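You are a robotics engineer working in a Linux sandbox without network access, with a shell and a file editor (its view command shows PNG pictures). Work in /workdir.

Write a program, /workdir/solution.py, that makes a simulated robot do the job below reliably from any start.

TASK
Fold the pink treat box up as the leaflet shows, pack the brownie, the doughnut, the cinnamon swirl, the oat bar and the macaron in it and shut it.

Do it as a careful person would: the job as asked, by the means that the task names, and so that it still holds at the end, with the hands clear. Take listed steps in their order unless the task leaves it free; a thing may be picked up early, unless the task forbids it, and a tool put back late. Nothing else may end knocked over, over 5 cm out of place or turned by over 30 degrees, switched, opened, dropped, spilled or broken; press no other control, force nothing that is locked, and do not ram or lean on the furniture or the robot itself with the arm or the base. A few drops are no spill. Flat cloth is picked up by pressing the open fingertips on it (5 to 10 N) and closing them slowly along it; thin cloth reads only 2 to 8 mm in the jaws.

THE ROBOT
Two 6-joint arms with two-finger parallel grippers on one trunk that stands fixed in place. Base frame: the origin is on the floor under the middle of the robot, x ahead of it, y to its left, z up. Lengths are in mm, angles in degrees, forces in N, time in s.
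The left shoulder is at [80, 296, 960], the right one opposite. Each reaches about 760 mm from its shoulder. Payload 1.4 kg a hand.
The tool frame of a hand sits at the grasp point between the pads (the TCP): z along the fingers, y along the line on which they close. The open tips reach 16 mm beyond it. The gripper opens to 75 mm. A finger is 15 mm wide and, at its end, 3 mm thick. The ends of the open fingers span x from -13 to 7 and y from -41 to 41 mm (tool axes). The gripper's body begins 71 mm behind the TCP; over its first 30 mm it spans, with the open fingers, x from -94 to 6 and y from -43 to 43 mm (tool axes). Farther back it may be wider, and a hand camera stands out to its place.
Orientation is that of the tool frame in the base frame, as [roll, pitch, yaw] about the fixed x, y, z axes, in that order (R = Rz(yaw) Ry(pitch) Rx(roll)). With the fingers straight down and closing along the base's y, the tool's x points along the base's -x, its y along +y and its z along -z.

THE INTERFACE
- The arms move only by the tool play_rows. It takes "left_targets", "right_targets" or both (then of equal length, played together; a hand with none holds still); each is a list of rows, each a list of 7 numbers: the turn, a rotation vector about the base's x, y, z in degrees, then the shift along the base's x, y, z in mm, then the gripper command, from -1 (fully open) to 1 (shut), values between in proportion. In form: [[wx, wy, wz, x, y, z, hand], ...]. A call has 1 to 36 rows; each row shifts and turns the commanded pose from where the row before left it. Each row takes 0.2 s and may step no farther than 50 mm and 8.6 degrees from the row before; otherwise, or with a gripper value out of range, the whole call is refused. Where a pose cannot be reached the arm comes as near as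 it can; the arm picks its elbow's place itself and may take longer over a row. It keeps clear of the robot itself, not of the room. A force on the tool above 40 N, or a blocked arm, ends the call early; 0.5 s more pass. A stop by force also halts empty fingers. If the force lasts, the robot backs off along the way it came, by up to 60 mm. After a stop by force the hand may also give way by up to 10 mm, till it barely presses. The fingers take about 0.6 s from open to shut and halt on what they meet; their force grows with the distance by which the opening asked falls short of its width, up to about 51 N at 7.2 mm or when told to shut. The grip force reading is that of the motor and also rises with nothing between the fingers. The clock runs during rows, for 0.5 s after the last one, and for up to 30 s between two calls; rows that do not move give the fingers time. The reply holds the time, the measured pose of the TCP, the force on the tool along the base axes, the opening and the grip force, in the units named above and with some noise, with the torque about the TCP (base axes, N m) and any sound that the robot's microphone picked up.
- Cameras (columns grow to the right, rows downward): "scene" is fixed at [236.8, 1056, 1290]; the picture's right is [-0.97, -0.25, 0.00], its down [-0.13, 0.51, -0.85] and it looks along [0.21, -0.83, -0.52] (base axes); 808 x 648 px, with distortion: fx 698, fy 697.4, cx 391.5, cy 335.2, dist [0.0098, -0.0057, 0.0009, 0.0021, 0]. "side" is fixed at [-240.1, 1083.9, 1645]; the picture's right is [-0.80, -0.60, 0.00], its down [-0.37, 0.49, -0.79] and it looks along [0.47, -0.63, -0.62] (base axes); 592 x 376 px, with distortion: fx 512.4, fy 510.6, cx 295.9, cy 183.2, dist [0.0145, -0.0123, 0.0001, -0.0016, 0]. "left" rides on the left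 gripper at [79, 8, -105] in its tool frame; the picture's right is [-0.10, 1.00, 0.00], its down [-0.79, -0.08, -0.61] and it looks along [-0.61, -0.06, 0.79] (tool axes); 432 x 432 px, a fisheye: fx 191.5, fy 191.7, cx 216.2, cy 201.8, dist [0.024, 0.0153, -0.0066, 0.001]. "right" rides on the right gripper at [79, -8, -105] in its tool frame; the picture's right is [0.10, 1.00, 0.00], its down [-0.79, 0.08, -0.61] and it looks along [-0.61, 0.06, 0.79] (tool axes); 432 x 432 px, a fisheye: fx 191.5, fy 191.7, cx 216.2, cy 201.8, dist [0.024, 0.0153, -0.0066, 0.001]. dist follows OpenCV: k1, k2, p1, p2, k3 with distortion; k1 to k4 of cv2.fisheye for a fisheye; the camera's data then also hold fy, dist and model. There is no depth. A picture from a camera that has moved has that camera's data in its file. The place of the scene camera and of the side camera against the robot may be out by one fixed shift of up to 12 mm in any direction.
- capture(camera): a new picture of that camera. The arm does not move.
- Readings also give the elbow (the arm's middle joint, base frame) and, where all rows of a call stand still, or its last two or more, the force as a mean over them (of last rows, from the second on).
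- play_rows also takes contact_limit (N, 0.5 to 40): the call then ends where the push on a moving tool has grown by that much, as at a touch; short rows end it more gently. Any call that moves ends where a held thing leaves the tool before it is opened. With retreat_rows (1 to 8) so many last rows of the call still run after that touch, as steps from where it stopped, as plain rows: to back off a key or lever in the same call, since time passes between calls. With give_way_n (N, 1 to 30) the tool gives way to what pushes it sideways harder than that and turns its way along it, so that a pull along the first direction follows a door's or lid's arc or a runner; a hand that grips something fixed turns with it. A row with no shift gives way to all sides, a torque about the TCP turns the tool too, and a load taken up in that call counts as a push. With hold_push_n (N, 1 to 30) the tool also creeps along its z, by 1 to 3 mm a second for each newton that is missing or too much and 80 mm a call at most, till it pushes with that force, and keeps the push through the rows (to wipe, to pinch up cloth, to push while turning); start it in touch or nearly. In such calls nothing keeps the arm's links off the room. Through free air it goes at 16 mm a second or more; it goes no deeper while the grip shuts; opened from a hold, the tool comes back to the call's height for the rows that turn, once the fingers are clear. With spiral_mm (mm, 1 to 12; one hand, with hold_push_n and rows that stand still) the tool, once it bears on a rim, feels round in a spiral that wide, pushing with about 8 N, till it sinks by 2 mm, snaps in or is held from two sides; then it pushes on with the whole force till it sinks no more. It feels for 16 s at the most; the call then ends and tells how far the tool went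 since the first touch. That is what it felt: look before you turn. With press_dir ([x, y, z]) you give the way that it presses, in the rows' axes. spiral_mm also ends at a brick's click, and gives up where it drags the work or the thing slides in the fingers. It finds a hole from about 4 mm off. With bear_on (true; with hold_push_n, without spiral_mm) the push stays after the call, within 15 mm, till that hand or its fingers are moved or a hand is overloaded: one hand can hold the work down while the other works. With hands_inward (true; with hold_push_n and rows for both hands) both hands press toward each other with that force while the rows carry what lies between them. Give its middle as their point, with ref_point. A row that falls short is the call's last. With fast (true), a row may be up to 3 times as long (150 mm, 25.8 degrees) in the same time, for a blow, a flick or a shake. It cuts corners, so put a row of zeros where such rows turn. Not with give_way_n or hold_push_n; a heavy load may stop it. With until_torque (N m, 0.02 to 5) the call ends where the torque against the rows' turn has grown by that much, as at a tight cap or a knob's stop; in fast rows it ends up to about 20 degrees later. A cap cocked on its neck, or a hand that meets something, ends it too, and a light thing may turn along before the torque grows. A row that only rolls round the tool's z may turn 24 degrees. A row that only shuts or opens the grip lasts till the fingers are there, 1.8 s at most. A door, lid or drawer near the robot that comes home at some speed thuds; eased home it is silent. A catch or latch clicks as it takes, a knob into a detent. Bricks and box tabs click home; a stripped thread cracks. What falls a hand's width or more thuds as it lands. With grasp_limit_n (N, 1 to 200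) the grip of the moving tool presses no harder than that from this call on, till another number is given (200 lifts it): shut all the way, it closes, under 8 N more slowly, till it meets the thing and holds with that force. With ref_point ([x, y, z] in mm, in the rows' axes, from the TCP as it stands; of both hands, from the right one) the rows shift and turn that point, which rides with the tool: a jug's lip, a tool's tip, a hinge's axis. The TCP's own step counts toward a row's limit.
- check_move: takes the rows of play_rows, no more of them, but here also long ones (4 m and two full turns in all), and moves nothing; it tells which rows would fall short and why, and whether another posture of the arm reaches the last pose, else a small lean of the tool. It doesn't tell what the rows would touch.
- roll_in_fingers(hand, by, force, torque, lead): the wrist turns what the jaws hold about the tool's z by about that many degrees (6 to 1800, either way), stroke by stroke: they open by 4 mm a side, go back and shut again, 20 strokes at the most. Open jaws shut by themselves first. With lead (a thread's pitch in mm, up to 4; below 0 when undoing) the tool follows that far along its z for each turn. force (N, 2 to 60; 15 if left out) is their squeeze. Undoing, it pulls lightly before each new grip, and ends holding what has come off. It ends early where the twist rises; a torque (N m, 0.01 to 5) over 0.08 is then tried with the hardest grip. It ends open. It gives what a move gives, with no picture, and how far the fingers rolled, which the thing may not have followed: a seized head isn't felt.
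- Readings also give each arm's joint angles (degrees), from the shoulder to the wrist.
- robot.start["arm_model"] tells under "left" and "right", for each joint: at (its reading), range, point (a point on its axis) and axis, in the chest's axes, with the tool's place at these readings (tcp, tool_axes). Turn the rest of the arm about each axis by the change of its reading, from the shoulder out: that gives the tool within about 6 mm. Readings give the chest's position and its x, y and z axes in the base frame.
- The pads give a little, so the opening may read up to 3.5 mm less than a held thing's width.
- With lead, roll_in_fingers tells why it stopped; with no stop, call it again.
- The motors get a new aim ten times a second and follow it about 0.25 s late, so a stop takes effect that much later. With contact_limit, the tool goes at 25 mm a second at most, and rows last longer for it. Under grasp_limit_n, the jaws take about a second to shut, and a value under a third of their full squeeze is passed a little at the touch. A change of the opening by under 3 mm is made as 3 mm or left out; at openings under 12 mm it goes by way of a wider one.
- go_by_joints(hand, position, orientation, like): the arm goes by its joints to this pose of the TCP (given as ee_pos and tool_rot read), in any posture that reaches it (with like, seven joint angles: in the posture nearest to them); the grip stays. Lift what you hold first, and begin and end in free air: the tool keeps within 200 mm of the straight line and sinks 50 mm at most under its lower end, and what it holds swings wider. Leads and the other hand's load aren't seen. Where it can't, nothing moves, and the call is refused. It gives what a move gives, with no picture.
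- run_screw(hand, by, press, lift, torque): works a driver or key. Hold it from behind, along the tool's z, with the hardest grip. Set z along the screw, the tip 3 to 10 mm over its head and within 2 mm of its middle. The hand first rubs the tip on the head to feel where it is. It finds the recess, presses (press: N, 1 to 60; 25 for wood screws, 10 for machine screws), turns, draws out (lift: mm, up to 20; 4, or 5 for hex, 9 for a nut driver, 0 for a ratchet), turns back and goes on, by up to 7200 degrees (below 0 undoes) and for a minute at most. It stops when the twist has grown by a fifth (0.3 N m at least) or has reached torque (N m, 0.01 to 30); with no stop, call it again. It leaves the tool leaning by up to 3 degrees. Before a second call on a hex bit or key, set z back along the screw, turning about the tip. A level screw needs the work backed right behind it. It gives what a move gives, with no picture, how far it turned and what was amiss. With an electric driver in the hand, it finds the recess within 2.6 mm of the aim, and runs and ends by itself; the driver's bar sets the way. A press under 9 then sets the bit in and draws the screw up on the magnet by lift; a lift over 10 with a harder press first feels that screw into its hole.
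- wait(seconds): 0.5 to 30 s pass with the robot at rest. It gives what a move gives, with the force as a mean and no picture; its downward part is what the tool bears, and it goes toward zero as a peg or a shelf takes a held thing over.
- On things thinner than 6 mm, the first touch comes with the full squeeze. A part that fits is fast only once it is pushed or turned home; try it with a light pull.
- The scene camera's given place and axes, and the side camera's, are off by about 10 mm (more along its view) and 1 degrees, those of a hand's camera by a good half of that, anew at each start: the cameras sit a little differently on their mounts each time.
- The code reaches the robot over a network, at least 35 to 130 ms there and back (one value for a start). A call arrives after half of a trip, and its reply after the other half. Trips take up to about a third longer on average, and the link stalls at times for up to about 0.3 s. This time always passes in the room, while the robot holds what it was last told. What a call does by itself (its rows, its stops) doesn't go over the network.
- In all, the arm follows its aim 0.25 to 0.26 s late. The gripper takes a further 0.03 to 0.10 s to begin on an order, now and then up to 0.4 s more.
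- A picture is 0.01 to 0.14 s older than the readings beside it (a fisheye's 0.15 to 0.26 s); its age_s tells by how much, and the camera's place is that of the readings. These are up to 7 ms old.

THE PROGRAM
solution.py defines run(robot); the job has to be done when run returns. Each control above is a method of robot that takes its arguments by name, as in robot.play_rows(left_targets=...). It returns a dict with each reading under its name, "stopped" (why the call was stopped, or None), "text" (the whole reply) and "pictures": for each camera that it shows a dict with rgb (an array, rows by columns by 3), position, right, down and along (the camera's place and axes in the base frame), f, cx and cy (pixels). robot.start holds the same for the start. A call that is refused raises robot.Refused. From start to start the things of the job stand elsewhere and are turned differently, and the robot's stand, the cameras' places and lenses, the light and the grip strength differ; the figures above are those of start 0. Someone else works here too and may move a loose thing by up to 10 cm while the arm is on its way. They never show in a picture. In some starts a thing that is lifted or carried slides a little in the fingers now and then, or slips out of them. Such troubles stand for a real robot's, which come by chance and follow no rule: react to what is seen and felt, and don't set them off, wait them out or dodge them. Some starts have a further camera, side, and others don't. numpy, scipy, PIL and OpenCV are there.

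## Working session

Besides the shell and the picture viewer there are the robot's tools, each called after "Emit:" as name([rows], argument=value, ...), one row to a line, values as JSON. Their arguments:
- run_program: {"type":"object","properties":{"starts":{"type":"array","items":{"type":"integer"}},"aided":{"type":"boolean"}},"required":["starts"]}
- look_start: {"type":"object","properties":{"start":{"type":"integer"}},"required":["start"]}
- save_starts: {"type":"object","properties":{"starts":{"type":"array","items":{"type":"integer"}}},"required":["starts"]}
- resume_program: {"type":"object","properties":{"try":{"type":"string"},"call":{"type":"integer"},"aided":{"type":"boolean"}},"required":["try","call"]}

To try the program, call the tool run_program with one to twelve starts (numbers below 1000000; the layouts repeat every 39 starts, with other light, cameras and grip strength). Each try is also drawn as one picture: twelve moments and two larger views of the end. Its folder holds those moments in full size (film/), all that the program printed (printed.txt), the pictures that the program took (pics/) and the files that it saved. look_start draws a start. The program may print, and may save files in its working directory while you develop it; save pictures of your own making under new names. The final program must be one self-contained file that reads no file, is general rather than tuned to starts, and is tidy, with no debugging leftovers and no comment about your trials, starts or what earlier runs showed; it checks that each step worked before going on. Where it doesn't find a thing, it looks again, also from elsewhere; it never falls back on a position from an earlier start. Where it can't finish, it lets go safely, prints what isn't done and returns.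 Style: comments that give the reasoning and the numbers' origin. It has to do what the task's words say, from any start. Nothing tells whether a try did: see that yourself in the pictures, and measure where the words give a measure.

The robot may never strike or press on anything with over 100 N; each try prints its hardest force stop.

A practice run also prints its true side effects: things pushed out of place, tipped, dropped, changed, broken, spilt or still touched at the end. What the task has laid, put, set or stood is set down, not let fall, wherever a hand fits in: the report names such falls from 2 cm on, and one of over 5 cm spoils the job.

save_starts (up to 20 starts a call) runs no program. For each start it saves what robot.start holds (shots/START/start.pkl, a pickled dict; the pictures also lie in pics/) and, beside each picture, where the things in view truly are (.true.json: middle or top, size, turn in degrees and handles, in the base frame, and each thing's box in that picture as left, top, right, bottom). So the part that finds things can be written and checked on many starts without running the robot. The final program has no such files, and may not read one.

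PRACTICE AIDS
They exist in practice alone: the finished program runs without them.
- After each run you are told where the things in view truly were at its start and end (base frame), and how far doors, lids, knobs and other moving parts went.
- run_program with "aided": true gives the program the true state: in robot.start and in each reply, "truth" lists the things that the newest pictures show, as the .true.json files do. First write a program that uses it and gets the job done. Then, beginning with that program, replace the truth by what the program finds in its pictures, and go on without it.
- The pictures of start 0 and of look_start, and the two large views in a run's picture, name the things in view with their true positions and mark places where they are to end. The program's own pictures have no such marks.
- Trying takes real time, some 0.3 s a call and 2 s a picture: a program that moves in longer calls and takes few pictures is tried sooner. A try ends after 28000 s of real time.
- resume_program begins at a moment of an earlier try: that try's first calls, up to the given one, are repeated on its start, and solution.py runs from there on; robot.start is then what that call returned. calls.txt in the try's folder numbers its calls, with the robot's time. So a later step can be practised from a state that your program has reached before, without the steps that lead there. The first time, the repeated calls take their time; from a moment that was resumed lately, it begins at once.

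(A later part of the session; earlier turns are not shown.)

```bash
cd /workdir && ls runs | grep '^115' && md5sum solution.py && wc -l solution.py
```

```text
115_start195
115_start196
115_start197
115_start198
115_start199
115_start200
115_start201
115_start202
115_start203
115_start204
115_start205
115_start206
9d9015c9eb93ace3712dac755de9ca74  solution.py
2082 solution.py
```

View /workdir/runs/115_start198/film.png

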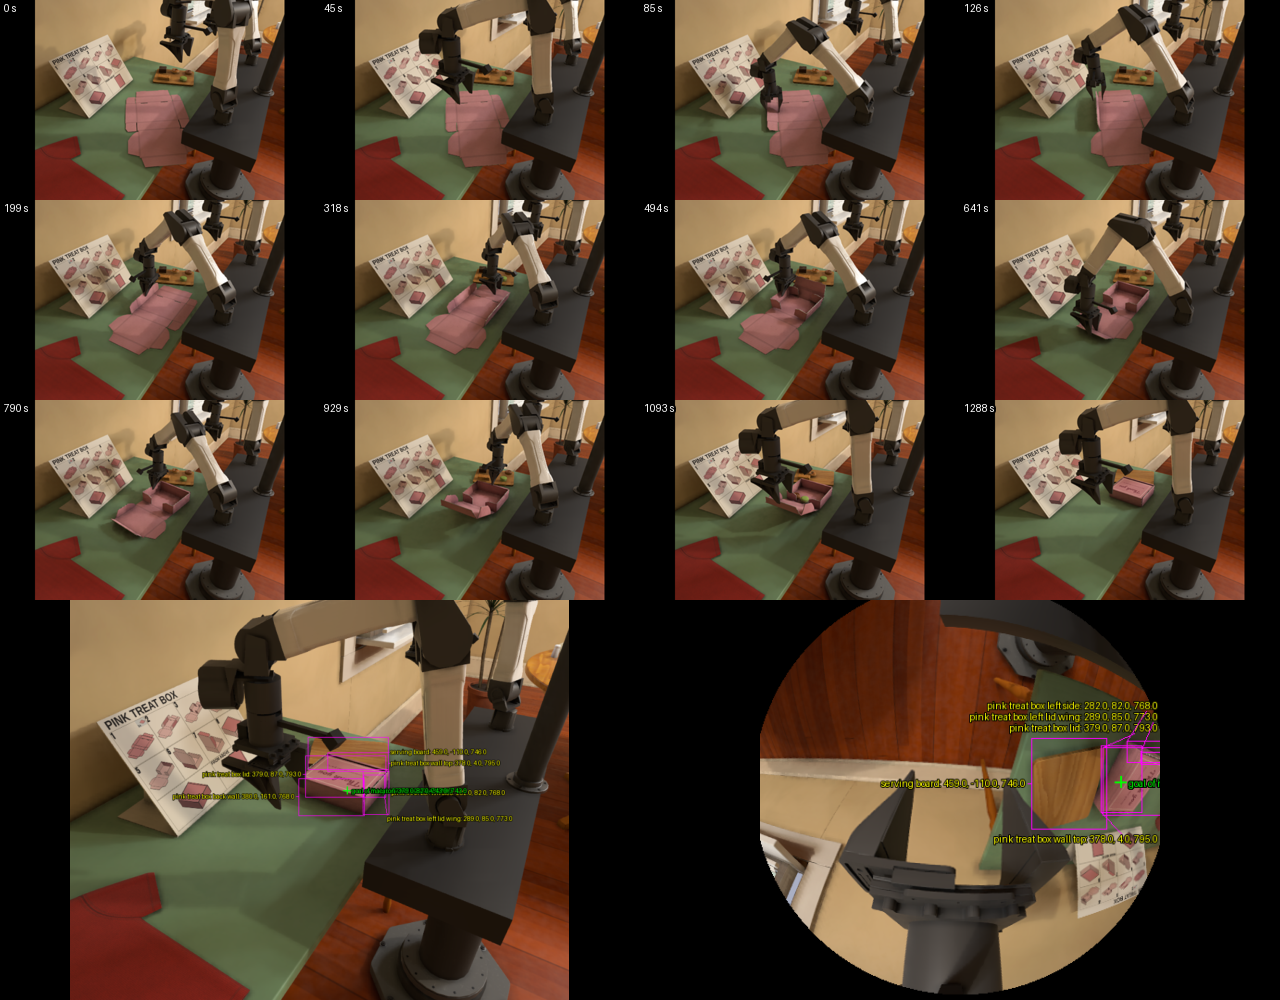

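Emit:
run_program(starts=[207,208,209,210,211,212,213,214,215,216,217,218])

```text
start 207: the program ran to its end; ended at 1241 s after 736 calls; force stops 0; side effects: none; picture: runs/116_start207/film.png
truly, at the start (base frame, mm): pink treat box middle [364.0, 143.0, 741.0], turned 14.0 degrees; brownie middle [449.0, -268.0, 766.0], turned 91.0 degrees; pink treat box inside top [364.0, 145.0, 743.0], turned 14.0 degrees; doughnut middle [364.0, -263.0, 763.0], turned 87.0 degrees; cinnamon swirl middle [279.0, -258.0, 763.0], turned 127.0 degrees; oat bar middle [431.0, -164.0, 763.0], turned 174.0 degrees; macaron middle [312.0, -157.0, 764.0], turned 87.0 degrees; serving board middle [369.0, -208.0, 746.0], turned 87.0 degrees; pink treat box left front ear middle [270.0, 12.0, 741.0], turned to -0.0 degrees (shut 90.0, open 0.0); pink treat box left side middle [245.0, 114.0, 741.0], turned to 0.0 degrees (shut 90.0, open 0.0); pink treat box front wall middle [390.0, 40.0, 741.0], turned to -0.0 degrees (shut 90.0, open 0.0); pink treat box wall top middle [397.0, 11.0, 741.0], turned to -0.0 degrees (shut 90.0, open 0.0); pink treat box inner wall middle [404.0, -17.0, 741.0], turned to -0.0 degrees (shut 90.0, open 0.0); pink treat box left back ear middle [220.0, 216.0, 741.0], turned to 0.0 degrees (shut 90.0, open 0.0); pink treat box back wall middle [339.0, 246.0, 741.0], turned to -0.0 degrees (shut 90.0, open 0.0); pink treat box right front ear middle [509.0, 71.0, 741.0], turned to -0.0 degrees (shut 90.0, open 0.0)
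truly, at the end (base frame, mm): pink treat box middle [372.0, 91.0, 741.0], turned -1.0 degrees; brownie middle [327.0, 76.0, 757.0], turned 179.0 degrees; pink treat box inside top [372.0, 93.0, 743.0], turned -1.0 degrees; doughnut middle [318.0, 133.0, 754.0], turned 89.0 degrees; cinnamon swirl middle [426.0, 132.0, 754.0], turned -144.0 degrees; oat bar middle [410.0, 70.0, 754.0], turned 179.0 degrees; macaron middle [372.0, 138.0, 755.0], turned 132.0 degrees; serving board middle [369.0, -208.0, 746.0], turned 87.0 degrees; pink treat box left back ear middle [305.0, 168.0, 768.0], turned to 89.5 degrees (shut 90.0, open 0.0); pink treat box back wall middle [372.0, 171.0, 768.0], turned to 87.7 degrees (shut 90.0, open 0.0); pink treat box right back ear middle [440.0, 166.0, 768.0], turned to 89.5 degrees (shut 90.0, open 0.0); pink treat box lid middle [372.0, 98.0, 793.0], turned to 93.7 degrees (shut 90.0, open 0.0); pink treat box left lid wing middle [282.0, 96.0, 772.0], turned to 96.6 degrees (shut 90.0, open 0.0); pink treat box left side middle [275.0, 92.0, 768.0], turned to 89.5 degrees (shut 90.0, open 0.0); pink treat box right lid wing middle [461.0, 94.0, 772.0], turned to 97.9 degrees (shut 90.0, open 0.0); pink treat box right side middle [468.0, 90.0, 768.0], turned to 89.6 degrees (shut 90.0, open 0.0)
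truly, parts that move: pink treat box left front ear turns from 90 (shut) to 0 (open) degrees: -0 at the start, -0.9 to 151.8 on the way, 89.6 at the end; pink treat box left side turns from 90 (shut) to 0 (open) degrees: 0 at the start, 0 to 134.8 on the way, 89.5 at the end; pink treat box front wall turns from 90 (shut) to 0 (open) degrees: -0 at the start, -0.1 to 90.6 on the way, 89.5 at the end; pink treat box wall top turns from 90 (shut) to 0 (open) degrees: -0 at the start, -0.1 to 92.5 on the way, 88.3 at the end; pink treat box inner wall turns from 90 (shut) to 0 (open) degrees: -0 at the start, -0 to 124.9 on the way, 91 at the end; pink treat box left back ear turns from 90 (shut) to 0 (open) degrees: 0 at the start, -1.6 to 154.1 on the way, 89.5 at the end; pink treat box back wall turns from 90 (shut) to 0 (open) degrees: -0 at the start, -0.5 to 90.5 on the way, 87.7 at the end; pink treat box right front ear turns from 90 (shut) to 0 (open) degrees: -0 at the start, -0.5 to 154.2 on the way, 89.6 at the end
The box is folded, packed and shut.

start 208: the program ran to its end; ended at 1317 s after 787 calls; force stops 0; side effects: none; picture: runs/116_start208/film.png
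truly, at the start (base frame, mm): pink treat box middle [366.0, 211.0, 741.0], turned -17.0 degrees; brownie middle [250.0, -27.0, 766.0], turned -92.0 degrees; pink treat box inside top [366.0, 213.0, 743.0], turned -17.0 degrees; doughnut middle [334.0, -36.0, 763.0], turned -96.0 degrees; cinnamon swirl middle [419.0, -45.0, 763.0], turned -56.0 degrees; oat bar middle [262.0, -132.0, 763.0], turned -9.0 degrees; macaron middle [382.0, -145.0, 764.0], turned -96.0 degrees; serving board middle [327.0, -91.0, 746.0], turned -96.0 degrees; pink treat box front wall middle [335.0, 110.0, 741.0], turned to -0.0 degrees (shut 90.0, open 0.0); pink treat box wall top middle [327.0, 82.0, 741.0], turned to -0.0 degrees (shut 90.0, open 0.0); pink treat box left side middle [248.0, 247.0, 741.0], turned to 0.0 degrees (shut 90.0, open 0.0); pink treat box inner wall middle [318.0, 53.0, 741.0], turned to -0.0 degrees (shut 90.0, open 0.0); pink treat box back wall middle [396.0, 313.0, 741.0], turned to -0.0 degrees (shut 90.0, open 0.0); pink treat box right side middle [484.0, 176.0, 741.0], turned to 0.0 degrees (shut 90.0, open 0.0); pink treat box left front ear middle [218.0, 146.0, 741.0], turned to -0.0 degrees (shut 90.0, open 0.0); pink treat box right front ear middle [453.0, 76.0, 741.0], turned to -0.0 degrees (shut 90.0, open 0.0)
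truly, at the end (base frame, mm): pink treat box middle [397.0, 83.0, 741.0], turned -3.0 degrees; brownie middle [350.0, 66.0, 757.0], turned -93.0 degrees; pink treat box inside top [397.0, 85.0, 743.0], turned -3.0 degrees; doughnut middle [349.0, 127.0, 754.0], turned -97.0 degrees; cinnamon swirl middle [457.0, 121.0, 754.0], turned -28.0 degrees; oat bar middle [432.0, 59.0, 754.0], turned -5.0 degrees; macaron middle [402.0, 135.0, 755.0], turned -31.0 degrees; pink treat box left back ear middle [334.0, 163.0, 768.0], turned to 89.8 degrees (shut 90.0, open 0.0); pink treat box back wall middle [402.0, 162.0, 768.0], turned to 90.2 degrees (shut 90.0, open 0.0); pink treat box right back ear middle [469.0, 155.0, 768.0], turned to 89.8 degrees (shut 90.0, open 0.0); serving board middle [327.0, -91.0, 746.0], turned -96.0 degrees; pink treat box lid middle [397.0, 88.0, 792.0], turned to 92.0 degrees (shut 90.0, open 0.0); pink treat box left lid wing middle [308.0, 90.0, 771.0], turned to 97.6 degrees (shut 90.0, open 0.0); pink treat box left side middle [301.0, 88.0, 768.0], turned to 89.5 degrees (shut 90.0, open 0.0); box leaflet middle [705.0, 292.0, 873.0], turned -94.0 degrees; pink treat box right lid wing middle [486.0, 80.0, 772.0], turned to 99.5 degrees (shut 90.0, open 0.0)
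truly, parts that move: pink treat box front wall turns from 90 (shut) to 0 (open) degrees: -0 at the start, -0.1 to 90.6 on the way, 89.5 at the end; pink treat box wall top turns from 90 (shut) to 0 (open) degrees: -0 at the start, -0.1 to 89 on the way, 87.5 at the end; pink treat box left side turns from 90 (shut) to 0 (open) degrees: 0 at the start, 0 to 134.3 on the way, 89.5 at the end; pink treat box inner wall turns from 90 (shut) to 0 (open) degrees: -0 at the start, -0 to 126.1 on the way, 91.7 at the end; pink treat box back wall turns from 90 (shut) to 0 (open) degrees: -0 at the start, -0.9 to 90.5 on the way, 90.2 at the end; pink treat box right side turns from 90 (shut) to 0 (open) degrees: 0 at the start, 0 to 134.8 on the way, 89.4 at the end; pink treat box left front ear turns from 90 (shut) to 0 (open) degrees: -0 at the start, -0.2 to 150.5 on the way, 89.6 at the end; pink treat box right front ear turns from 90 (shut) to 0 (open) degrees: -0 at the start, -0.8 to 151.3 on the way, 89.6 at the end
The box is folded, packed and shut.

start 209: the program ran to its end; ended at 1301 s after 774 calls; force stops 0; side effects: none; picture: runs/116_start209/film.png
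truly, at the start (base frame, mm): pink treat box middle [338.0, 264.0, 741.0], turned -8.0 degrees; brownie middle [413.0, -172.0, 766.0], turned 81.0 degrees; pink treat box inside top [338.0, 265.0, 743.0], turned -8.0 degrees; doughnut middle [331.0, -152.0, 763.0], turned 77.0 degrees; cinnamon swirl middle [248.0, -132.0, 763.0], turned 117.0 degrees; oat bar middle [414.0, -66.0, 763.0], turned 164.0 degrees; macaron middle [298.0, -38.0, 764.0], turned 77.0 degrees; serving board middle [345.0, -99.0, 746.0], turned 77.0 degrees; pink treat box front wall middle [323.0, 159.0, 741.0], turned to -0.0 degrees (shut 90.0, open 0.0); pink treat box wall top middle [319.0, 129.0, 741.0], turned to -0.0 degrees (shut 90.0, open 0.0); pink treat box inner wall middle [315.0, 100.0, 741.0], turned to -0.0 degrees (shut 90.0, open 0.0); pink treat box right front ear middle [445.0, 143.0, 741.0], turned to -0.0 degrees (shut 90.0, open 0.0); pink treat box right side middle [460.0, 247.0, 741.0], turned to 0.0 degrees (shut 90.0, open 0.0); pink treat box left front ear middle [201.0, 177.0, 741.0], turned to -0.0 degrees (shut 90.0, open 0.0); pink treat box left side middle [216.0, 281.0, 741.0], turned to 0.0 degrees (shut 90.0, open 0.0); pink treat box back wall middle [352.0, 368.0, 741.0], turned to -0.0 degrees (shut 90.0, open 0.0)
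truly, at the end (base frame, mm): pink treat box middle [387.0, 111.0, 741.0], turned -1.0 degrees; brownie middle [342.0, 94.0, 757.0], turned 179.0 degrees; pink treat box inside top [387.0, 113.0, 743.0], turned -1.0 degrees; doughnut middle [332.0, 154.0, 754.0], turned 74.0 degrees; cinnamon swirl middle [438.0, 144.0, 754.0], turned -64.0 degrees; oat bar middle [417.0, 90.0, 754.0], turned 179.0 degrees; macaron middle [380.0, 155.0, 755.0], turned -29.0 degrees; pink treat box left back ear middle [321.0, 188.0, 768.0], turned to 89.5 degrees (shut 90.0, open 0.0); pink treat box back wall middle [388.0, 192.0, 768.0], turned to 87.9 degrees (shut 90.0, open 0.0); pink treat box right back ear middle [455.0, 187.0, 768.0], turned to 89.5 degrees (shut 90.0, open 0.0); serving board middle [345.0, -99.0, 746.0], turned 77.0 degrees; pink treat box lid middle [387.0, 118.0, 793.0], turned to 93.4 degrees (shut 90.0, open 0.0); pink treat box left lid wing middle [297.0, 116.0, 773.0], turned to 96.6 degrees (shut 90.0, open 0.0); pink treat box left side middle [290.0, 112.0, 768.0], turned to 89.5 degrees (shut 90.0, open 0.0); pink treat box right lid wing middle [476.0, 115.0, 773.0], turned to 99.4 degrees (shut 90.0, open 0.0); pink treat box right side middle [484.0, 110.0, 768.0], turned to 89.5 degrees (shut 90.0, open 0.0)
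truly, parts that move: pink treat box front wall turns from 90 (shut) to 0 (open) degrees: -0 at the start, -0.1 to 90.6 on the way, 89.5 at the end; pink treat box wall top turns from 90 (shut) to 0 (open) degrees: -0 at the start, -0.1 to 91.8 on the way, 87.9 at the end; pink treat box inner wall turns from 90 (shut) to 0 (open) degrees: -0 at the start, -0 to 125.8 on the way, 91.3 at the end; pink treat box right front ear turns from 90 (shut) to 0 (open) degrees: -0 at the start, -0.9 to 153.5 on the way, 89.6 at the end; pink treat box right side turns from 90 (shut) to 0 (open) degrees: 0 at the start, 0 to 135 on the way, 89.5 at the end; pink treat box left front ear turns from 90 (shut) to 0 (open) degrees: -0 at the start, -1.2 to 153.9 on the way, 89.6 at the end; pink treat box left side turns from 90 (shut) to 0 (open) degrees: 0 at the start, 0 to 135.2 on the way, 89.5 at the end; pink treat box back wall turns from 90 (shut) to 0 (open) degrees: -0 at the start, -0.4 to 90.5 on the way, 87.9 at the end
pack treat 5 of 5: the brownie is not between the fingers
The box is folded, packed and shut.

start 210: the program ran to its end; ended at 1303 s after 750 calls; force stops 1, the hardest at 40 N; side effects: none; picture: runs/116_start210/film.png
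truly, at the start (base frame, mm): pink treat box middle [401.0, 345.0, 741.0], turned 36.0 degrees; brownie middle [370.0, -119.0, 766.0], turned 13.0 degrees; pink treat box inside top [400.0, 346.0, 743.0], turned 36.0 degrees; doughnut middle [357.0, -35.0, 763.0], turned 9.0 degrees; cinnamon swirl middle [343.0, 49.0, 763.0], turned 49.0 degrees; oat bar middle [468.0, -80.0, 763.0], turned 96.0 degrees; macaron middle [449.0, 39.0, 764.0], turned 9.0 degrees; pink treat box left side middle [302.0, 272.0, 741.0], turned to 0.0 degrees (shut 90.0, open 0.0); pink treat box left front ear middle [364.0, 187.0, 741.0], turned to -0.0 degrees (shut 90.0, open 0.0); pink treat box front wall middle [464.0, 260.0, 741.0], turned to -0.0 degrees (shut 90.0, open 0.0); pink treat box left back ear middle [240.0, 356.0, 741.0], turned to 0.0 degrees (shut 90.0, open 0.0); pink treat box wall top middle [482.0, 235.0, 741.0], turned to -0.0 degrees (shut 90.0, open 0.0); pink treat box inner wall middle [499.0, 212.0, 741.0], turned to -0.0 degrees (shut 90.0, open 0.0); pink treat box back wall middle [338.0, 430.0, 741.0], turned to -0.0 degrees (shut 90.0, open 0.0); pink treat box left lid wing middle [186.0, 447.0, 741.0], turned to 0.0 degrees (shut 90.0, open 0.0); pink treat box right side middle [500.0, 418.0, 741.0], turned to -0.0 degrees (shut 90.0, open 0.0)
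truly, at the end (base frame, mm): pink treat box middle [377.0, 191.0, 741.0], turned -2.0 degrees; brownie middle [331.0, 173.0, 757.0], turned 88.0 degrees; pink treat box inside top [377.0, 193.0, 743.0], turned -2.0 degrees; doughnut middle [330.0, 230.0, 754.0], turned -112.0 degrees; cinnamon swirl middle [433.0, 228.0, 754.0], turned 3.0 degrees; oat bar middle [420.0, 168.0, 754.0], turned -2.0 degrees; macaron middle [381.0, 237.0, 755.0], turned -79.0 degrees; pink treat box left back ear middle [313.0, 270.0, 768.0], turned to 89.5 degrees (shut 90.0, open 0.0); pink treat box back wall middle [380.0, 272.0, 768.0], turned to 87.7 degrees (shut 90.0, open 0.0); pink treat box right back ear middle [448.0, 265.0, 768.0], turned to 89.5 degrees (shut 90.0, open 0.0); pink treat box lid middle [378.0, 198.0, 794.0], turned to 93.0 degrees (shut 90.0, open 0.0); pink treat box left lid wing middle [288.0, 199.0, 773.0], turned to 95.5 degrees (shut 90.0, open 0.0); pink treat box left side middle [281.0, 195.0, 768.0], turned to 89.4 degrees (shut 90.0, open 0.0); pink treat box right lid wing middle [466.0, 192.0, 773.0], turned to 99.5 degrees (shut 90.0, open 0.0); pink treat box right side middle [474.0, 188.0, 768.0], turned to 89.4 degrees (shut 90.0, open 0.0); pink treat box wall top middle [375.0, 115.0, 795.0], turned to 88.0 degrees (shut 90.0, open 0.0)
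truly, parts that move: pink treat box left side turns from 90 (shut) to 0 (open) degrees: 0 at the start, 0 to 134.6 on the way, 89.4 at the end; pink treat box left front ear turns from 90 (shut) to 0 (open) degrees: -0 at the start, -0.5 to 152.7 on the way, 89.6 at the end; pink treat box front wall turns from 90 (shut) to 0 (open) degrees: -0 at the start, -0.1 to 91 on the way, 89.5 at the end; pink treat box left back ear turns from 90 (shut) to 0 (open) degrees: 0 at the start, -0.5 to 154.5 on the way, 89.5 at the end; pink treat box wall top turns from 90 (shut) to 0 (open) degrees: -0 at the start, -0.2 to 92 on the way, 88 at the end; pink treat box inner wall turns from 90 (shut) to 0 (open) degrees: -0 at the start, -0 to 126 on the way, 91.2 at the end; pink treat box back wall turns from 90 (shut) to 0 (open) degrees: -0 at the start, -0.6 to 90.5 on the way, 87.7 at the end; pink treat box left lid wing turns from 90 (shut) to 0 (open) degrees: 0 at the start, 0 to 161.6 on the way, 95.5 at the end
The box is folded, packed and shut.

start 211: the program ran to its end; ended at 1247 s after 766 calls; force stops 13, the hardest at 40 N; side effects: none; picture: runs/116_start211/film.png
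truly, at the start (base frame, mm): pink treat box middle [436.0, 225.0, 741.0], turned 3.0 degrees; brownie middle [577.0, -244.0, 766.0], turned 16.0 degrees; pink treat box inside top [436.0, 226.0, 743.0], turned 3.0 degrees; doughnut middle [559.0, -161.0, 763.0], turned 12.0 degrees; cinnamon swirl middle [541.0, -78.0, 763.0], turned 52.0 degrees; oat bar middle [673.0, -199.0, 763.0], turned 99.0 degrees; macaron middle [647.0, -82.0, 764.0], turned 12.0 degrees; pink treat box left front ear middle [319.0, 113.0, 741.0], turned to -0.0 degrees (shut 90.0, open 0.0); pink treat box left side middle [313.0, 218.0, 741.0], turned to -0.0 degrees (shut 90.0, open 0.0); pink treat box front wall middle [442.0, 119.0, 741.0], turned to -0.0 degrees (shut 90.0, open 0.0); pink treat box wall top middle [443.0, 89.0, 741.0], turned to -0.0 degrees (shut 90.0, open 0.0); pink treat box inner wall middle [445.0, 60.0, 741.0], turned to -0.0 degrees (shut 90.0, open 0.0); pink treat box left back ear middle [308.0, 323.0, 741.0], turned to 0.0 degrees (shut 90.0, open 0.0); pink treat box back wall middle [431.0, 330.0, 741.0], turned to -0.0 degrees (shut 90.0, open 0.0); pink treat box right front ear middle [565.0, 126.0, 741.0], turned to -0.0 degrees (shut 90.0, open 0.0); pink treat box right side middle [559.0, 231.0, 741.0], turned to 0.0 degrees (shut 90.0, open 0.0)
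truly, at the end (base frame, mm): pink treat box middle [410.0, 107.0, 741.0], turned -1.0 degrees; brownie middle [366.0, 87.0, 757.0], turned 90.0 degrees; pink treat box inside top [410.0, 108.0, 743.0], turned -1.0 degrees; doughnut middle [361.0, 150.0, 754.0], turned -48.0 degrees; cinnamon swirl middle [460.0, 136.0, 754.0], turned 111.0 degrees; oat bar middle [524.0, -224.0, 760.0], turned 102.0 degrees; macaron middle [647.0, -82.0, 764.0], turned 12.0 degrees; pink treat box lid flap middle [412.0, 372.0, 853.0], turned to 45.5 degrees (shut 90.0, open 0.0); pink treat box left lid wing middle [321.0, 294.0, 819.0], turned to 95.3 degrees (shut 90.0, open 0.0); pink treat box lid middle [412.0, 299.0, 799.0], turned to -0.5 degrees (shut 90.0, open 0.0); pink treat box right lid wing middle [500.0, 292.0, 818.0], turned to 99.4 degrees (shut 90.0, open 0.0); pink treat box left back ear middle [343.0, 185.0, 768.0], turned to 86.3 degrees (shut 90.0, open 0.0); pink treat box back wall middle [411.0, 209.0, 754.0], turned to 27.2 degrees (shut 90.0, open 0.0); pink treat box right back ear middle [478.0, 183.0, 768.0], turned to 87.7 degrees (shut 90.0, open 0.0); pink treat box left side middle [313.0, 108.0, 768.0], turned to 89.6 degrees (shut 90.0, open 0.0); pink treat box right side middle [506.0, 106.0, 768.0], turned to 89.9 degrees (shut 90.0, open 0.0)
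truly, parts that move: pink treat box left front ear turns from 90 (shut) to 0 (open) degrees: -0 at the start, -0.1 to 152 on the way, 89.6 at the end; pink treat box left side turns from 90 (shut) to 0 (open) degrees: -0 at the start, -0 to 134.2 on the way, 89.6 at the end; pink treat box front wall turns from 90 (shut) to 0 (open) degrees: -0 at the start, -0.1 to 90.9 on the way, 89.5 at the end; pink treat box wall top turns from 90 (shut) to 0 (open) degrees: -0 at the start, -0.1 to 94.3 on the way, 89 at the end; pink treat box inner wall turns from 90 (shut) to 0 (open) degrees: -0 at the start, -0 to 126 on the way, 90.2 at the end; pink treat box left back ear turns from 90 (shut) to 0 (open) degrees: 0 at the start, -0.4 to 150.9 on the way, 86.3 at the end; pink treat box back wall turns from 90 (shut) to 0 (open) degrees: -0 at the start, -0.3 to 68.1 on the way, 27.2 at the end; pink treat box right front ear turns from 90 (shut) to 0 (open) degrees: -0 at the start, -1.3 to 149.7 on the way, 89.6 at the end
pack treat 4 of 5: right arm: stopped in row 19 (right hand): the arm was blocked; the commanded pose is now the measured one
pack treat 4 of 5: right arm: stopped in row 15 (right hand): the arm was blocked; the commanded pose is now the measured one
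pack treat 4 of 5: right arm: stopped in row 14 (right hand): the arm was blocked; the commanded pose is now the measured one
pack treat 4 of 5: right arm: stopped in row 15 (right hand): the arm was blocked; the commanded pose is now the measured one
Not done: pack treat 4 of 5, pack treat 5 of 5, shut the lid

start 212: the program ran to its end; ended at 1686 s after 975 calls; force stops 0; side effects: none; picture: runs/116_start212/film.png
truly, at the start (base frame, mm): pink treat box middle [428.0, 274.0, 741.0], turned -22.0 degrees; brownie middle [621.0, -5.0, 766.0], turned 132.0 degrees; pink treat box inside top [429.0, 275.0, 743.0], turned -22.0 degrees; doughnut middle [555.0, -57.0, 763.0], turned 128.0 degrees; cinnamon swirl middle [487.0, -110.0, 763.0], turned 168.0 degrees; oat bar middle [539.0, 62.0, 763.0], turned -145.0 degrees; macaron middle [445.0, -12.0, 764.0], turned 128.0 degrees; pink treat box left front ear middle [275.0, 222.0, 741.0], turned to -0.0 degrees (shut 90.0, open 0.0); pink treat box inner wall middle [367.0, 120.0, 741.0], turned to -0.0 degrees (shut 90.0, open 0.0); pink treat box wall top middle [378.0, 148.0, 741.0], turned to -0.0 degrees (shut 90.0, open 0.0); pink treat box front wall middle [389.0, 175.0, 741.0], turned to -0.0 degrees (shut 90.0, open 0.0); pink treat box left side middle [314.0, 319.0, 741.0], turned to 0.0 degrees (shut 90.0, open 0.0); pink treat box right front ear middle [503.0, 130.0, 741.0], turned to -0.0 degrees (shut 90.0, open 0.0); pink treat box left back ear middle [353.0, 417.0, 741.0], turned to 0.0 degrees (shut 90.0, open 0.0); pink treat box right side middle [543.0, 228.0, 741.0], turned to 0.0 degrees (shut 90.0, open 0.0); pink treat box back wall middle [467.0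, 372.0, 741.0], turned to -0.0 degrees (shut 90.0, open 0.0)
truly, at the end (base frame, mm): pink treat box middle [368.0, 144.0, 741.0], turned -1.0 degrees; brownie middle [324.0, 121.0, 757.0], turned 179.0 degrees; pink treat box inside top [368.0, 146.0, 743.0], turned -1.0 degrees; doughnut middle [425.0, 182.0, 754.0], turned -11.0 degrees; cinnamon swirl middle [317.0, 185.0, 754.0], turned 107.0 degrees; oat bar middle [409.0, 124.0, 754.0], turned 179.0 degrees; macaron middle [368.0, 190.0, 755.0], turned 98.0 degrees; pink treat box left back ear middle [303.0, 221.0, 768.0], turned to 89.5 degrees (shut 90.0, open 0.0); pink treat box back wall middle [370.0, 224.0, 768.0], turned to 87.7 degrees (shut 90.0, open 0.0); pink treat box right back ear middle [437.0, 218.0, 768.0], turned to 89.5 degrees (shut 90.0, open 0.0); pink treat box lid middle [369.0, 151.0, 794.0], turned to 92.7 degrees (shut 90.0, open 0.0); pink treat box left lid wing middle [279.0, 150.0, 774.0], turned to 96.0 degrees (shut 90.0, open 0.0); pink treat box left side middle [272.0, 146.0, 768.0], turned to 89.3 degrees (shut 90.0, open 0.0); pink treat box right lid wing middle [457.0, 146.0, 774.0], turned to 100.1 degrees (shut 90.0, open 0.0); pink treat box right side middle [465.0, 142.0, 768.0], turned to 89.8 degrees (shut 90.0, open 0.0); pink treat box wall top middle [367.0, 68.0, 795.0], turned to 88.3 degrees (shut 90.0, open 0.0)
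truly, parts that move: pink treat box left front ear turns from 90 (shut) to 0 (open) degrees: -0 at the start, -1 to 155.1 on the way, 89.6 at the end; pink treat box inner wall turns from 90 (shut) to 0 (open) degrees: -0 at the start, -0 to 125.3 on the way, 90.9 at the end; pink treat box wall top turns from 90 (shut) to 0 (open) degrees: -0 at the start, -0.1 to 89.8 on the way, 88.3 at the end; pink treat box front wall turns from 90 (shut) to 0 (open) degrees: -0 at the start, -0.1 to 90.8 on the way, 89.5 at the end; pink treat box left side turns from 90 (shut) to 0 (open) degrees: 0 at the start, 0 to 135 on the way, 89.3 at the end; pink treat box right front ear turns from 90 (shut) to 0 (open) degrees: -0 at the start, -0.4 to 153.4 on the way, 89.6 at the end; pink treat box left back ear turns from 90 (shut) to 0 (open) degrees: 0 at the start, -1 to 152.2 on the way, 89.5 at the end; pink treat box right side turns from 90 (shut) to 0 (open) degrees: 0 at the start, 0 to 134.4 on the way, 89.8 at the end
pack treat 5 of 5: right arm: stopped in row 2 (right hand): the held thing left the tool; the commanded pose is now the measured one
pack treat 5 of 5: right arm: stopped in row 2 (right hand): the held thing left the tool; the commanded pose is now the measured one
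The box is folded, packed and shut.

start 213: the program ran to its end; ended at 1367 s after 788 calls; force stops 1, the hardest at 40 N; side effects: none; picture: runs/116_start213/film.png
truly, at the start (base frame, mm): pink treat box middle [505.0, 288.0, 741.0], turned 33.0 degrees; brownie middle [454.0, 19.0, 766.0], turned -87.0 degrees; pink treat box inside top [504.0, 289.0, 743.0], turned 33.0 degrees; doughnut middle [539.0, 17.0, 763.0], turned -91.0 degrees; cinnamon swirl middle [624.0, 15.0, 763.0], turned -51.0 degrees; oat bar middle [475.0, -84.0, 763.0], turned -4.0 degrees; macaron middle [595.0, -87.0, 764.0], turned -91.0 degrees; pink treat box left back ear middle [345.0, 308.0, 741.0], turned to 0.0 degrees (shut 90.0, open 0.0); pink treat box left side middle [403.0, 220.0, 741.0], turned to 0.0 degrees (shut 90.0, open 0.0); pink treat box left lid wing middle [296.0, 401.0, 741.0], turned to 0.0 degrees (shut 90.0, open 0.0); pink treat box left front ear middle [461.0, 132.0, 741.0], turned to -0.0 degrees (shut 90.0, open 0.0); pink treat box back wall middle [447.0, 376.0, 741.0], turned to -0.0 degrees (shut 90.0, open 0.0); pink treat box lid middle [392.0, 460.0, 741.0], turned to -0.0 degrees (shut 90.0, open 0.0); pink treat box front wall middle [564.0, 200.0, 741.0], turned to -0.0 degrees (shut 90.0, open 0.0); pink treat box wall top middle [580.0, 175.0, 741.0], turned to -0.0 degrees (shut 90.0, open 0.0); pink treat box inner wall middle [596.0, 150.0, 741.0], turned to -0.0 degrees (shut 90.0, open 0.0)
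truly, at the end (base frame, mm): pink treat box middle [413.0, 139.0, 741.0], turned -1.0 degrees; brownie middle [368.0, 119.0, 757.0], turned -1.0 degrees; pink treat box inside top [413.0, 141.0, 743.0], turned -1.0 degrees; doughnut middle [355.0, 179.0, 754.0], turned -166.0 degrees; cinnamon swirl middle [461.0, 177.0, 754.0], turned -159.0 degrees; oat bar middle [449.0, 119.0, 754.0], turned -1.0 degrees; macaron middle [403.0, 178.0, 755.0], turned 20.0 degrees; pink treat box left back ear middle [347.0, 216.0, 768.0], turned to 89.6 degrees (shut 90.0, open 0.0); pink treat box back wall middle [414.0, 218.0, 768.0], turned to 89.4 degrees (shut 90.0, open 0.0); pink treat box right back ear middle [482.0, 214.0, 768.0], turned to 89.6 degrees (shut 90.0, open 0.0); pink treat box left lid wing middle [323.0, 143.0, 773.0], turned to 95.7 degrees (shut 90.0, open 0.0); pink treat box lid middle [413.0, 145.0, 793.0], turned to 91.8 degrees (shut 90.0, open 0.0); pink treat box left side middle [316.0, 141.0, 768.0], turned to 89.5 degrees (shut 90.0, open 0.0); pink treat box right lid wing middle [501.0, 140.0, 773.0], turned to 99.0 degrees (shut 90.0, open 0.0); pink treat box right side middle [509.0, 137.0, 768.0], turned to 89.4 degrees (shut 90.0, open 0.0); pink treat box wall top middle [411.0, 63.0, 795.0], turned to 88.1 degrees (shut 90.0, open 0.0)
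truly, parts that move: pink treat box left back ear turns from 90 (shut) to 0 (open) degrees: 0 at the start, -1 to 154.3 on the way, 89.6 at the end; pink treat box left side turns from 90 (shut) to 0 (open) degrees: 0 at the start, 0 to 135 on the way, 89.5 at the end; pink treat box left lid wing turns from 90 (shut) to 0 (open) degrees: 0 at the start, 0 to 161.9 on the way, 95.7 at the end; pink treat box left front ear turns from 90 (shut) to 0 (open) degrees: -0 at the start, -1 to 153.2 on the way, 89.6 at the end; pink treat box back wall turns from 90 (shut) to 0 (open) degrees: -0 at the start, -0.6 to 90.5 on the way, 89.4 at the end; pink treat box lid turns from 90 (shut) to 0 (open) degrees: -0 at the start, -0.5 to 91.8 on the way, 91.8 at the end; pink treat box front wall turns from 90 (shut) to 0 (open) degrees: -0 at the start, -0.1 to 91.1 on the way, 89.5 at the end; pink treat box wall top turns from 90 (shut) to 0 (open) degrees: -0 at the start, -0.2 to 94.3 on the way, 88.1 at the end
The box is folded, packed and shut.

start 214: the program ran to its end; ended at 1629 s after 937 calls; force stops 0; side effects: none; picture: runs/116_start214/film.png
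truly, at the start (base frame, mm): pink treat box middle [461.0, 262.0, 741.0], turned 19.0 degrees; brownie middle [427.0, -66.0, 766.0], turned -65.0 degrees; pink treat box inside top [461.0, 264.0, 743.0], turned 19.0 degrees; doughnut middle [506.0, -35.0, 763.0], turned -69.0 degrees; cinnamon swirl middle [585.0, -4.0, 763.0], turned -29.0 degrees; oat bar middle [486.0, -154.0, 763.0], turned 18.0 degrees; macaron middle [598.0, -110.0, 764.0], turned -69.0 degrees; pink treat box left side middle [345.0, 222.0, 741.0], turned to 0.0 degrees (shut 90.0, open 0.0); pink treat box left front ear middle [380.0, 123.0, 741.0], turned to -0.0 degrees (shut 90.0, open 0.0); pink treat box left back ear middle [310.0, 321.0, 741.0], turned to 0.0 degrees (shut 90.0, open 0.0); pink treat box front wall middle [497.0, 163.0, 741.0], turned to -0.0 degrees (shut 90.0, open 0.0); pink treat box back wall middle [426.0, 362.0, 741.0], turned to -0.0 degrees (shut 90.0, open 0.0); pink treat box wall top middle [506.0, 134.0, 741.0], turned to -0.0 degrees (shut 90.0, open 0.0); pink treat box inner wall middle [516.0, 107.0, 741.0], turned to -0.0 degrees (shut 90.0, open 0.0); pink treat box left lid wing middle [286.0, 423.0, 741.0], turned to 0.0 degrees (shut 90.0, open 0.0); pink treat box lid middle [393.0, 457.0, 741.0], turned to 0.0 degrees (shut 90.0, open 0.0)
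truly, at the end (base frame, mm): pink treat box middle [393.0, 62.0, 741.0], turned 5.0 degrees; pink treat box back wall middle [385.0, 142.0, 768.0], turned to 87.7 degrees (shut 90.0, open 0.0); pink treat box lid middle [392.0, 69.0, 793.0], turned to 93.5 degrees (shut 90.0, open 0.0); pink treat box left front ear middle [332.0, -20.0, 768.0], turned to 89.6 degrees (shut 90.0, open 0.0); pink treat box left lid wing middle [302.0, 58.0, 773.0], turned to 94.5 degrees (shut 90.0, open 0.0); pink treat box wall top middle [399.0, -14.0, 795.0], turned to 88.3 degrees (shut 90.0, open 0.0); serving board middle [529.0, -99.0, 746.0], turned -69.0 degrees; pink treat box left side middle [296.0, 53.0, 768.0], turned to 89.5 degrees (shut 90.0, open 0.0); pink treat box front wall middle [400.0, -17.0, 768.0], turned to 89.5 degrees (shut 90.0, open 0.0); pink treat box inner wall middle [399.0, -10.0, 769.0], turned to 90.9 degrees (shut 90.0, open 0.0); pink treat box right side middle [488.0, 71.0, 768.0], turned to 90.3 degrees (shut 90.0, open 0.0); pink treat box lid flap middle [399.0, -5.0, 769.0], turned to 86.3 degrees (shut 90.0, open 0.0)
truly, parts that move: pink treat box left side turns from 90 (shut) to 0 (open) degrees: 0 at the start, 0 to 134.6 on the way, 89.5 at the end; pink treat box left front ear turns from 90 (shut) to 0 (open) degrees: -0 at the start, -0.7 to 154.2 on the way, 89.6 at the end; pink treat box left back ear turns from 90 (shut) to 0 (open) degrees: 0 at the start, -0.8 to 153.1 on the way, 89.4 at the end; pink treat box front wall turns from 90 (shut) to 0 (open) degrees: -0 at the start, -0.1 to 91.8 on the way, 89.5 at the end; pink treat box back wall turns from 90 (shut) to 0 (open) degrees: -0 at the start, -0.5 to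 90.5 on the way, 87.7 at the end; pink treat box wall top turns from 90 (shut) to 0 (open) degrees: -0 at the start, -0 to 89.9 on the way, 88.3 at the end; pink treat box inner wall turns from 90 (shut) to 0 (open) degrees: -0 at the start, -0 to 125.4 on the way, 90.9 at the end; pink treat box left lid wing turns from 90 (shut) to 0 (open) degrees: 0 at the start, 0 to 160.6 on the way, 94.5 at the end
lock the front wall: the tabs have not clicked
shut the lid: the lid stands at only 83 degrees
The box is folded, packed and shut.

start 215: the program ran to its end; ended at 1261 s after 768 calls; force stops 0; side effects: none; picture: runs/116_start215/film.png
truly, at the start (base frame, mm): pink treat box middle [465.0, 209.0, 741.0], turned -27.0 degrees; brownie middle [418.0, -86.0, 766.0], turned -80.0 degrees; pink treat box inside top [466.0, 210.0, 743.0], turned -27.0 degrees; doughnut middle [502.0, -76.0, 763.0], turned -84.0 degrees; cinnamon swirl middle [587.0, -67.0, 763.0], turned -44.0 degrees; oat bar middle [453.0, -186.0, 763.0], turned 3.0 degrees; macaron middle [572.0, -172.0, 764.0], turned -84.0 degrees; pink treat box left front ear middle [308.0, 171.0, 741.0], turned to -0.0 degrees (shut 90.0, open 0.0); pink treat box inner wall middle [390.0, 62.0, 741.0], turned to -0.0 degrees (shut 90.0, open 0.0); pink treat box wall top middle [403.0, 88.0, 741.0], turned to -0.0 degrees (shut 90.0, open 0.0); pink treat box front wall middle [417.0, 115.0, 741.0], turned to -0.0 degrees (shut 90.0, open 0.0); pink treat box left side middle [356.0, 265.0, 741.0], turned to 0.0 degrees (shut 90.0, open 0.0); pink treat box right front ear middle [527.0, 59.0, 741.0], turned to -0.0 degrees (shut 90.0, open 0.0); pink treat box right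 side middle [575.0, 152.0, 741.0], turned to 0.0 degrees (shut 90.0, open 0.0); pink treat box left back ear middle [404.0, 358.0, 741.0], turned to 0.0 degrees (shut 90.0, open 0.0); pink treat box back wall middle [513.0, 303.0, 741.0], turned to -0.0 degrees (shut 90.0, open 0.0)
truly, at the end (base frame, mm): pink treat box middle [409.0, 57.0, 741.0], turned -1.0 degrees; brownie middle [364.0, 40.0, 757.0], turned -2.0 degrees; pink treat box inside top [409.0, 59.0, 743.0], turned -1.0 degrees; doughnut middle [362.0, 100.0, 754.0], turned -82.0 degrees; cinnamon swirl middle [472.0, 103.0, 754.0], turned -17.0 degrees; oat bar middle [448.0, 35.0, 754.0], turned -1.0 degrees; macaron middle [413.0, 111.0, 755.0], turned -9.0 degrees; pink treat box left back ear middle [344.0, 135.0, 768.0], turned to 89.6 degrees (shut 90.0, open 0.0); pink treat box back wall middle [411.0, 136.0, 768.0], turned to 90.0 degrees (shut 90.0, open 0.0); pink treat box right back ear middle [478.0, 131.0, 768.0], turned to 89.6 degrees (shut 90.0, open 0.0); serving board middle [507.0, -131.0, 746.0], turned -84.0 degrees; pink treat box lid middle [409.0, 62.0, 793.0], turned to 91.5 degrees (shut 90.0, open 0.0); pink treat box left lid wing middle [320.0, 62.0, 772.0], turned to 97.9 degrees (shut 90.0, open 0.0); pink treat box left side middle [312.0, 60.0, 768.0], turned to 89.4 degrees (shut 90.0, open 0.0); pink treat box left front ear middle [340.0, -17.0, 768.0], turned to 89.6 degrees (shut 90.0, open 0.0); pink treat box wall top middle [407.0, -19.0, 795.0], turned to 88.3 degrees (shut 90.0, open 0.0)
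truly, parts that move: pink treat box left front ear turns from 90 (shut) to 0 (open) degrees: -0 at the start, -0.8 to 154 on the way, 89.6 at the end; pink treat box inner wall turns from 90 (shut) to 0 (open) degrees: -0 at the start, -0 to 126.3 on the way, 91 at the end; pink treat box wall top turns from 90 (shut) to 0 (open) degrees: -0 at the start, -0 to 90.8 on the way, 88.3 at the end; pink treat box front wall turns from 90 (shut) to 0 (open) degrees: -0 at the start, -0.1 to 90.6 on the way, 89.5 at the end; pink treat box left side turns from 90 (shut) to 0 (open) degrees: 0 at the start, 0 to 134.5 on the way, 89.4 at the end; pink treat box right front ear turns from 90 (shut) to 0 (open) degrees: -0 at the start, -1.2 to 153.8 on the way, 89.6 at the end; pink treat box right side turns from 90 (shut) to 0 (open) degrees: 0 at the start, 0 to 135.2 on the way, 89.4 at the end; pink treat box left back ear turns from 90 (shut) to 0 (open) degrees: 0 at the start, -0.5 to 154.6 on the way, 89.6 at the end
The box is folded, packed and shut.

start 216: the program ran to its end; ended at 1460 s after 890 calls; force stops 2, the hardest at 50 N; side effects: none; picture: runs/116_start216/film.png
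truly, at the start (base frame, mm): pink treat box middle [437.0, 117.0, 741.0], turned 7.0 degrees; brownie middle [404.0, -129.0, 766.0], turned -83.0 degrees; pink treat box inside top [437.0, 118.0, 743.0], turned 7.0 degrees; doughnut middle [489.0, -125.0, 763.0], turned -87.0 degrees; cinnamon swirl middle [574.0, -121.0, 763.0], turned -47.0 degrees; oat bar middle [432.0, -230.0, 763.0], turned 0.0 degrees; macaron middle [552.0, -225.0, 764.0], turned -87.0 degrees; pink treat box left front ear middle [328.0, -2.0, 741.0], turned to -0.0 degrees (shut 90.0, open 0.0); serving board middle [490.0, -180.0, 746.0], turned -87.0 degrees; pink treat box left side middle [315.0, 102.0, 741.0], turned to 0.0 degrees (shut 90.0, open 0.0); pink treat box inner wall middle [457.0, -47.0, 741.0], turned to -0.0 degrees (shut 90.0, open 0.0); pink treat box wall top middle [454.0, -18.0, 741.0], turned to -0.0 degrees (shut 90.0, open 0.0); pink treat box left back ear middle [303.0, 206.0, 741.0], turned to 0.0 degrees (shut 90.0, open 0.0); pink treat box front wall middle [450.0, 12.0, 741.0], turned to -0.0 degrees (shut 90.0, open 0.0); pink treat box back wall middle [425.0, 222.0, 741.0], turned to -0.0 degrees (shut 90.0, open 0.0); pink treat box left lid wing middle [301.0, 311.0, 741.0], turned to 0.0 degrees (shut 90.0, open 0.0)
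truly, at the end (base frame, mm): pink treat box middle [398.0, 53.0, 741.0], turned -5.0 degrees; pink treat box left back ear middle [338.0, 135.0, 768.0], turned to 89.5 degrees (shut 90.0, open 0.0); serving board middle [490.0, -180.0, 746.0], turned -87.0 degrees; pink treat box back wall middle [405.0, 133.0, 768.0], turned to 87.7 degrees (shut 90.0, open 0.0); pink treat box left lid wing middle [309.0, 65.0, 772.0], turned to 95.3 degrees (shut 90.0, open 0.0); pink treat box lid middle [399.0, 60.0, 793.0], turned to 93.6 degrees (shut 90.0, open 0.0); pink treat box left side middle [302.0, 62.0, 768.0], turned to 89.6 degrees (shut 90.0, open 0.0); pink treat box wall top middle [392.0, -22.0, 795.0], turned to 88.2 degrees (shut 90.0, open 0.0); pink treat box left front ear middle [325.0, -16.0, 768.0], turned to 89.6 degrees (shut 90.0, open 0.0); pink treat box front wall middle [391.0, -26.0, 768.0], turned to 89.5 degrees (shut 90.0, open 0.0); pink treat box inner wall middle [392.0, -19.0, 769.0], turned to 91.1 degrees (shut 90.0, open 0.0); pink treat box lid flap middle [392.0, -14.0, 769.0], turned to 86.2 degrees (shut 90.0, open 0.0)
truly, parts that move: pink treat box left front ear turns from 90 (shut) to 0 (open) degrees: -0 at the start, -1.8 to 153.9 on the way, 89.6 at the end; pink treat box left side turns from 90 (shut) to 0 (open) degrees: 0 at the start, -0.6 to 135.8 on the way, 89.6 at the end; pink treat box inner wall turns from 90 (shut) to 0 (open) degrees: -0 at the start, -0 to 125.4 on the way, 91.1 at the end; pink treat box wall top turns from 90 (shut) to 0 (open) degrees: -0 at the start, -0.1 to 91.4 on the way, 88.2 at the end; pink treat box left back ear turns from 90 (shut) to 0 (open) degrees: 0 at the start,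 -1.9 to 154.6 on the way, 89.5 at the end; pink treat box front wall turns from 90 (shut) to 0 (open) degrees: -0 at the start, -0.1 to 90.8 on the way, 89.5 at the end; pink treat box back wall turns from 90 (shut) to 0 (open) degrees: -0 at the start, -0.6 to 90.5 on the way, 87.7 at the end; pink treat box left lid wing turns from 90 (shut) to 0 (open) degrees: 0 at the start, 0 to 161.6 on the way, 95.3 at the end
shut the lid: the lid stands at only 88 degrees
The box is folded, packed and shut.

start 217: the program ran to its end; ended at 1279 s after 775 calls; force stops 0; side effects: none; picture: runs/116_start217/film.png
truly, at the start (base frame, mm): pink treat box middle [447.0, 167.0, 741.0], turned -4.0 degrees; brownie middle [363.0, -135.0, 766.0], turned -83.0 degrees; pink treat box inside top [447.0, 169.0, 743.0], turned -4.0 degrees; doughnut middle [447.0, -130.0, 763.0], turned -87.0 degrees; cinnamon swirl middle [533.0, -125.0, 763.0], turned -47.0 degrees; oat bar middle [392.0, -236.0, 763.0], turned 0.0 degrees; macaron middle [511.0, -230.0, 764.0], turned -87.0 degrees; serving board middle [449.0, -185.0, 746.0], turned -87.0 degrees; pink treat box left front ear middle [317.0, 70.0, 741.0], turned to -0.0 degrees (shut 90.0, open 0.0); pink treat box left side middle [324.0, 175.0, 741.0], turned to 0.0 degrees (shut 90.0, open 0.0); pink treat box inner wall middle [436.0, 2.0, 741.0], turned to -0.0 degrees (shut 90.0, open 0.0); pink treat box front wall middle [440.0, 61.0, 741.0], turned to -0.0 degrees (shut 90.0, open 0.0); pink treat box wall top middle [438.0, 32.0, 741.0], turned to -0.0 degrees (shut 90.0, open 0.0); pink treat box left back ear middle [331.0, 280.0, 741.0], turned to 0.0 degrees (shut 90.0,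 open 0.0); pink treat box back wall middle [453.0, 273.0, 741.0], turned to -0.0 degrees (shut 90.0, open 0.0); pink treat box right front ear middle [563.0, 54.0, 741.0], turned to -0.0 degrees (shut 90.0, open 0.0)
truly, at the end (base frame, mm): pink treat box middle [411.0, 73.0, 741.0], turned -2.0 degrees; brownie middle [366.0, 56.0, 757.0], turned -3.0 degrees; pink treat box inside top [412.0, 75.0, 743.0], turned -2.0 degrees; doughnut middle [365.0, 118.0, 754.0], turned -87.0 degrees; cinnamon swirl middle [469.0, 114.0, 754.0], turned -35.0 degrees; oat bar middle [453.0, 52.0, 754.0], turned -4.0 degrees; macaron middle [414.0, 129.0, 755.0], turned -16.0 degrees; serving board middle [449.0, -185.0, 746.0], turned -87.0 degrees; pink treat box left back ear middle [347.0, 152.0, 768.0], turned to 89.5 degrees (shut 90.0, open 0.0); pink treat box back wall middle [415.0, 153.0, 768.0], turned to 88.6 degrees (shut 90.0, open 0.0); pink treat box right back ear middle [482.0, 147.0, 768.0], turned to 89.5 degrees (shut 90.0, open 0.0); pink treat box left lid wing middle [322.0, 80.0, 773.0], turned to 96.9 degrees (shut 90.0, open 0.0); pink treat box lid middle [412.0, 80.0, 793.0], turned to 92.2 degrees (shut 90.0, open 0.0); pink treat box left side middle [315.0, 77.0, 768.0], turned to 89.3 degrees (shut 90.0, open 0.0); pink treat box wall top middle [408.0, -3.0, 795.0], turned to 88.2 degrees (shut 90.0, open 0.0); pink treat box left front ear middle [341.0, 0.0, 768.0], turned to 89.6 degrees (shut 90.0, open 0.0)
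truly, parts that move: pink treat box left front ear turns from 90 (shut) to 0 (open) degrees: -0 at the start, -0.6 to 153.8 on the way, 89.6 at the end; pink treat box left side turns from 90 (shut) to 0 (open) degrees: 0 at the start, 0 to 134.7 on the way, 89.3 at the end; pink treat box inner wall turns from 90 (shut) to 0 (open) degrees: -0 at the start, -0 to 126.1 on the way, 91 at the end; pink treat box front wall turns from 90 (shut) to 0 (open) degrees: -0 at the start, -0.1 to 90.7 on the way, 89.5 at the end; pink treat box wall top turns from 90 (shut) to 0 (open) degrees: -0 at the start, -0.1 to 91 on the way, 88.2 at the end; pink treat box left back ear turns from 90 (shut) to 0 (open) degrees: 0 at the start, -0.6 to 154.7 on the way, 89.5 at the end; pink treat box back wall turns from 90 (shut) to 0 (open) degrees: -0 at the start, -0.6 to 90.5 on the way, 88.6 at the end; pink treat box right front ear turns from 90 (shut) to 0 (open) degrees: -0 at the start, -1 to 154 on the way, 89.6 at the end
The box is folded, packed and shut.

start 218: the program ran to its end; ended at 1421 s after 841 calls; force stops 0; side effects: none; picture: runs/116_start218/film.png
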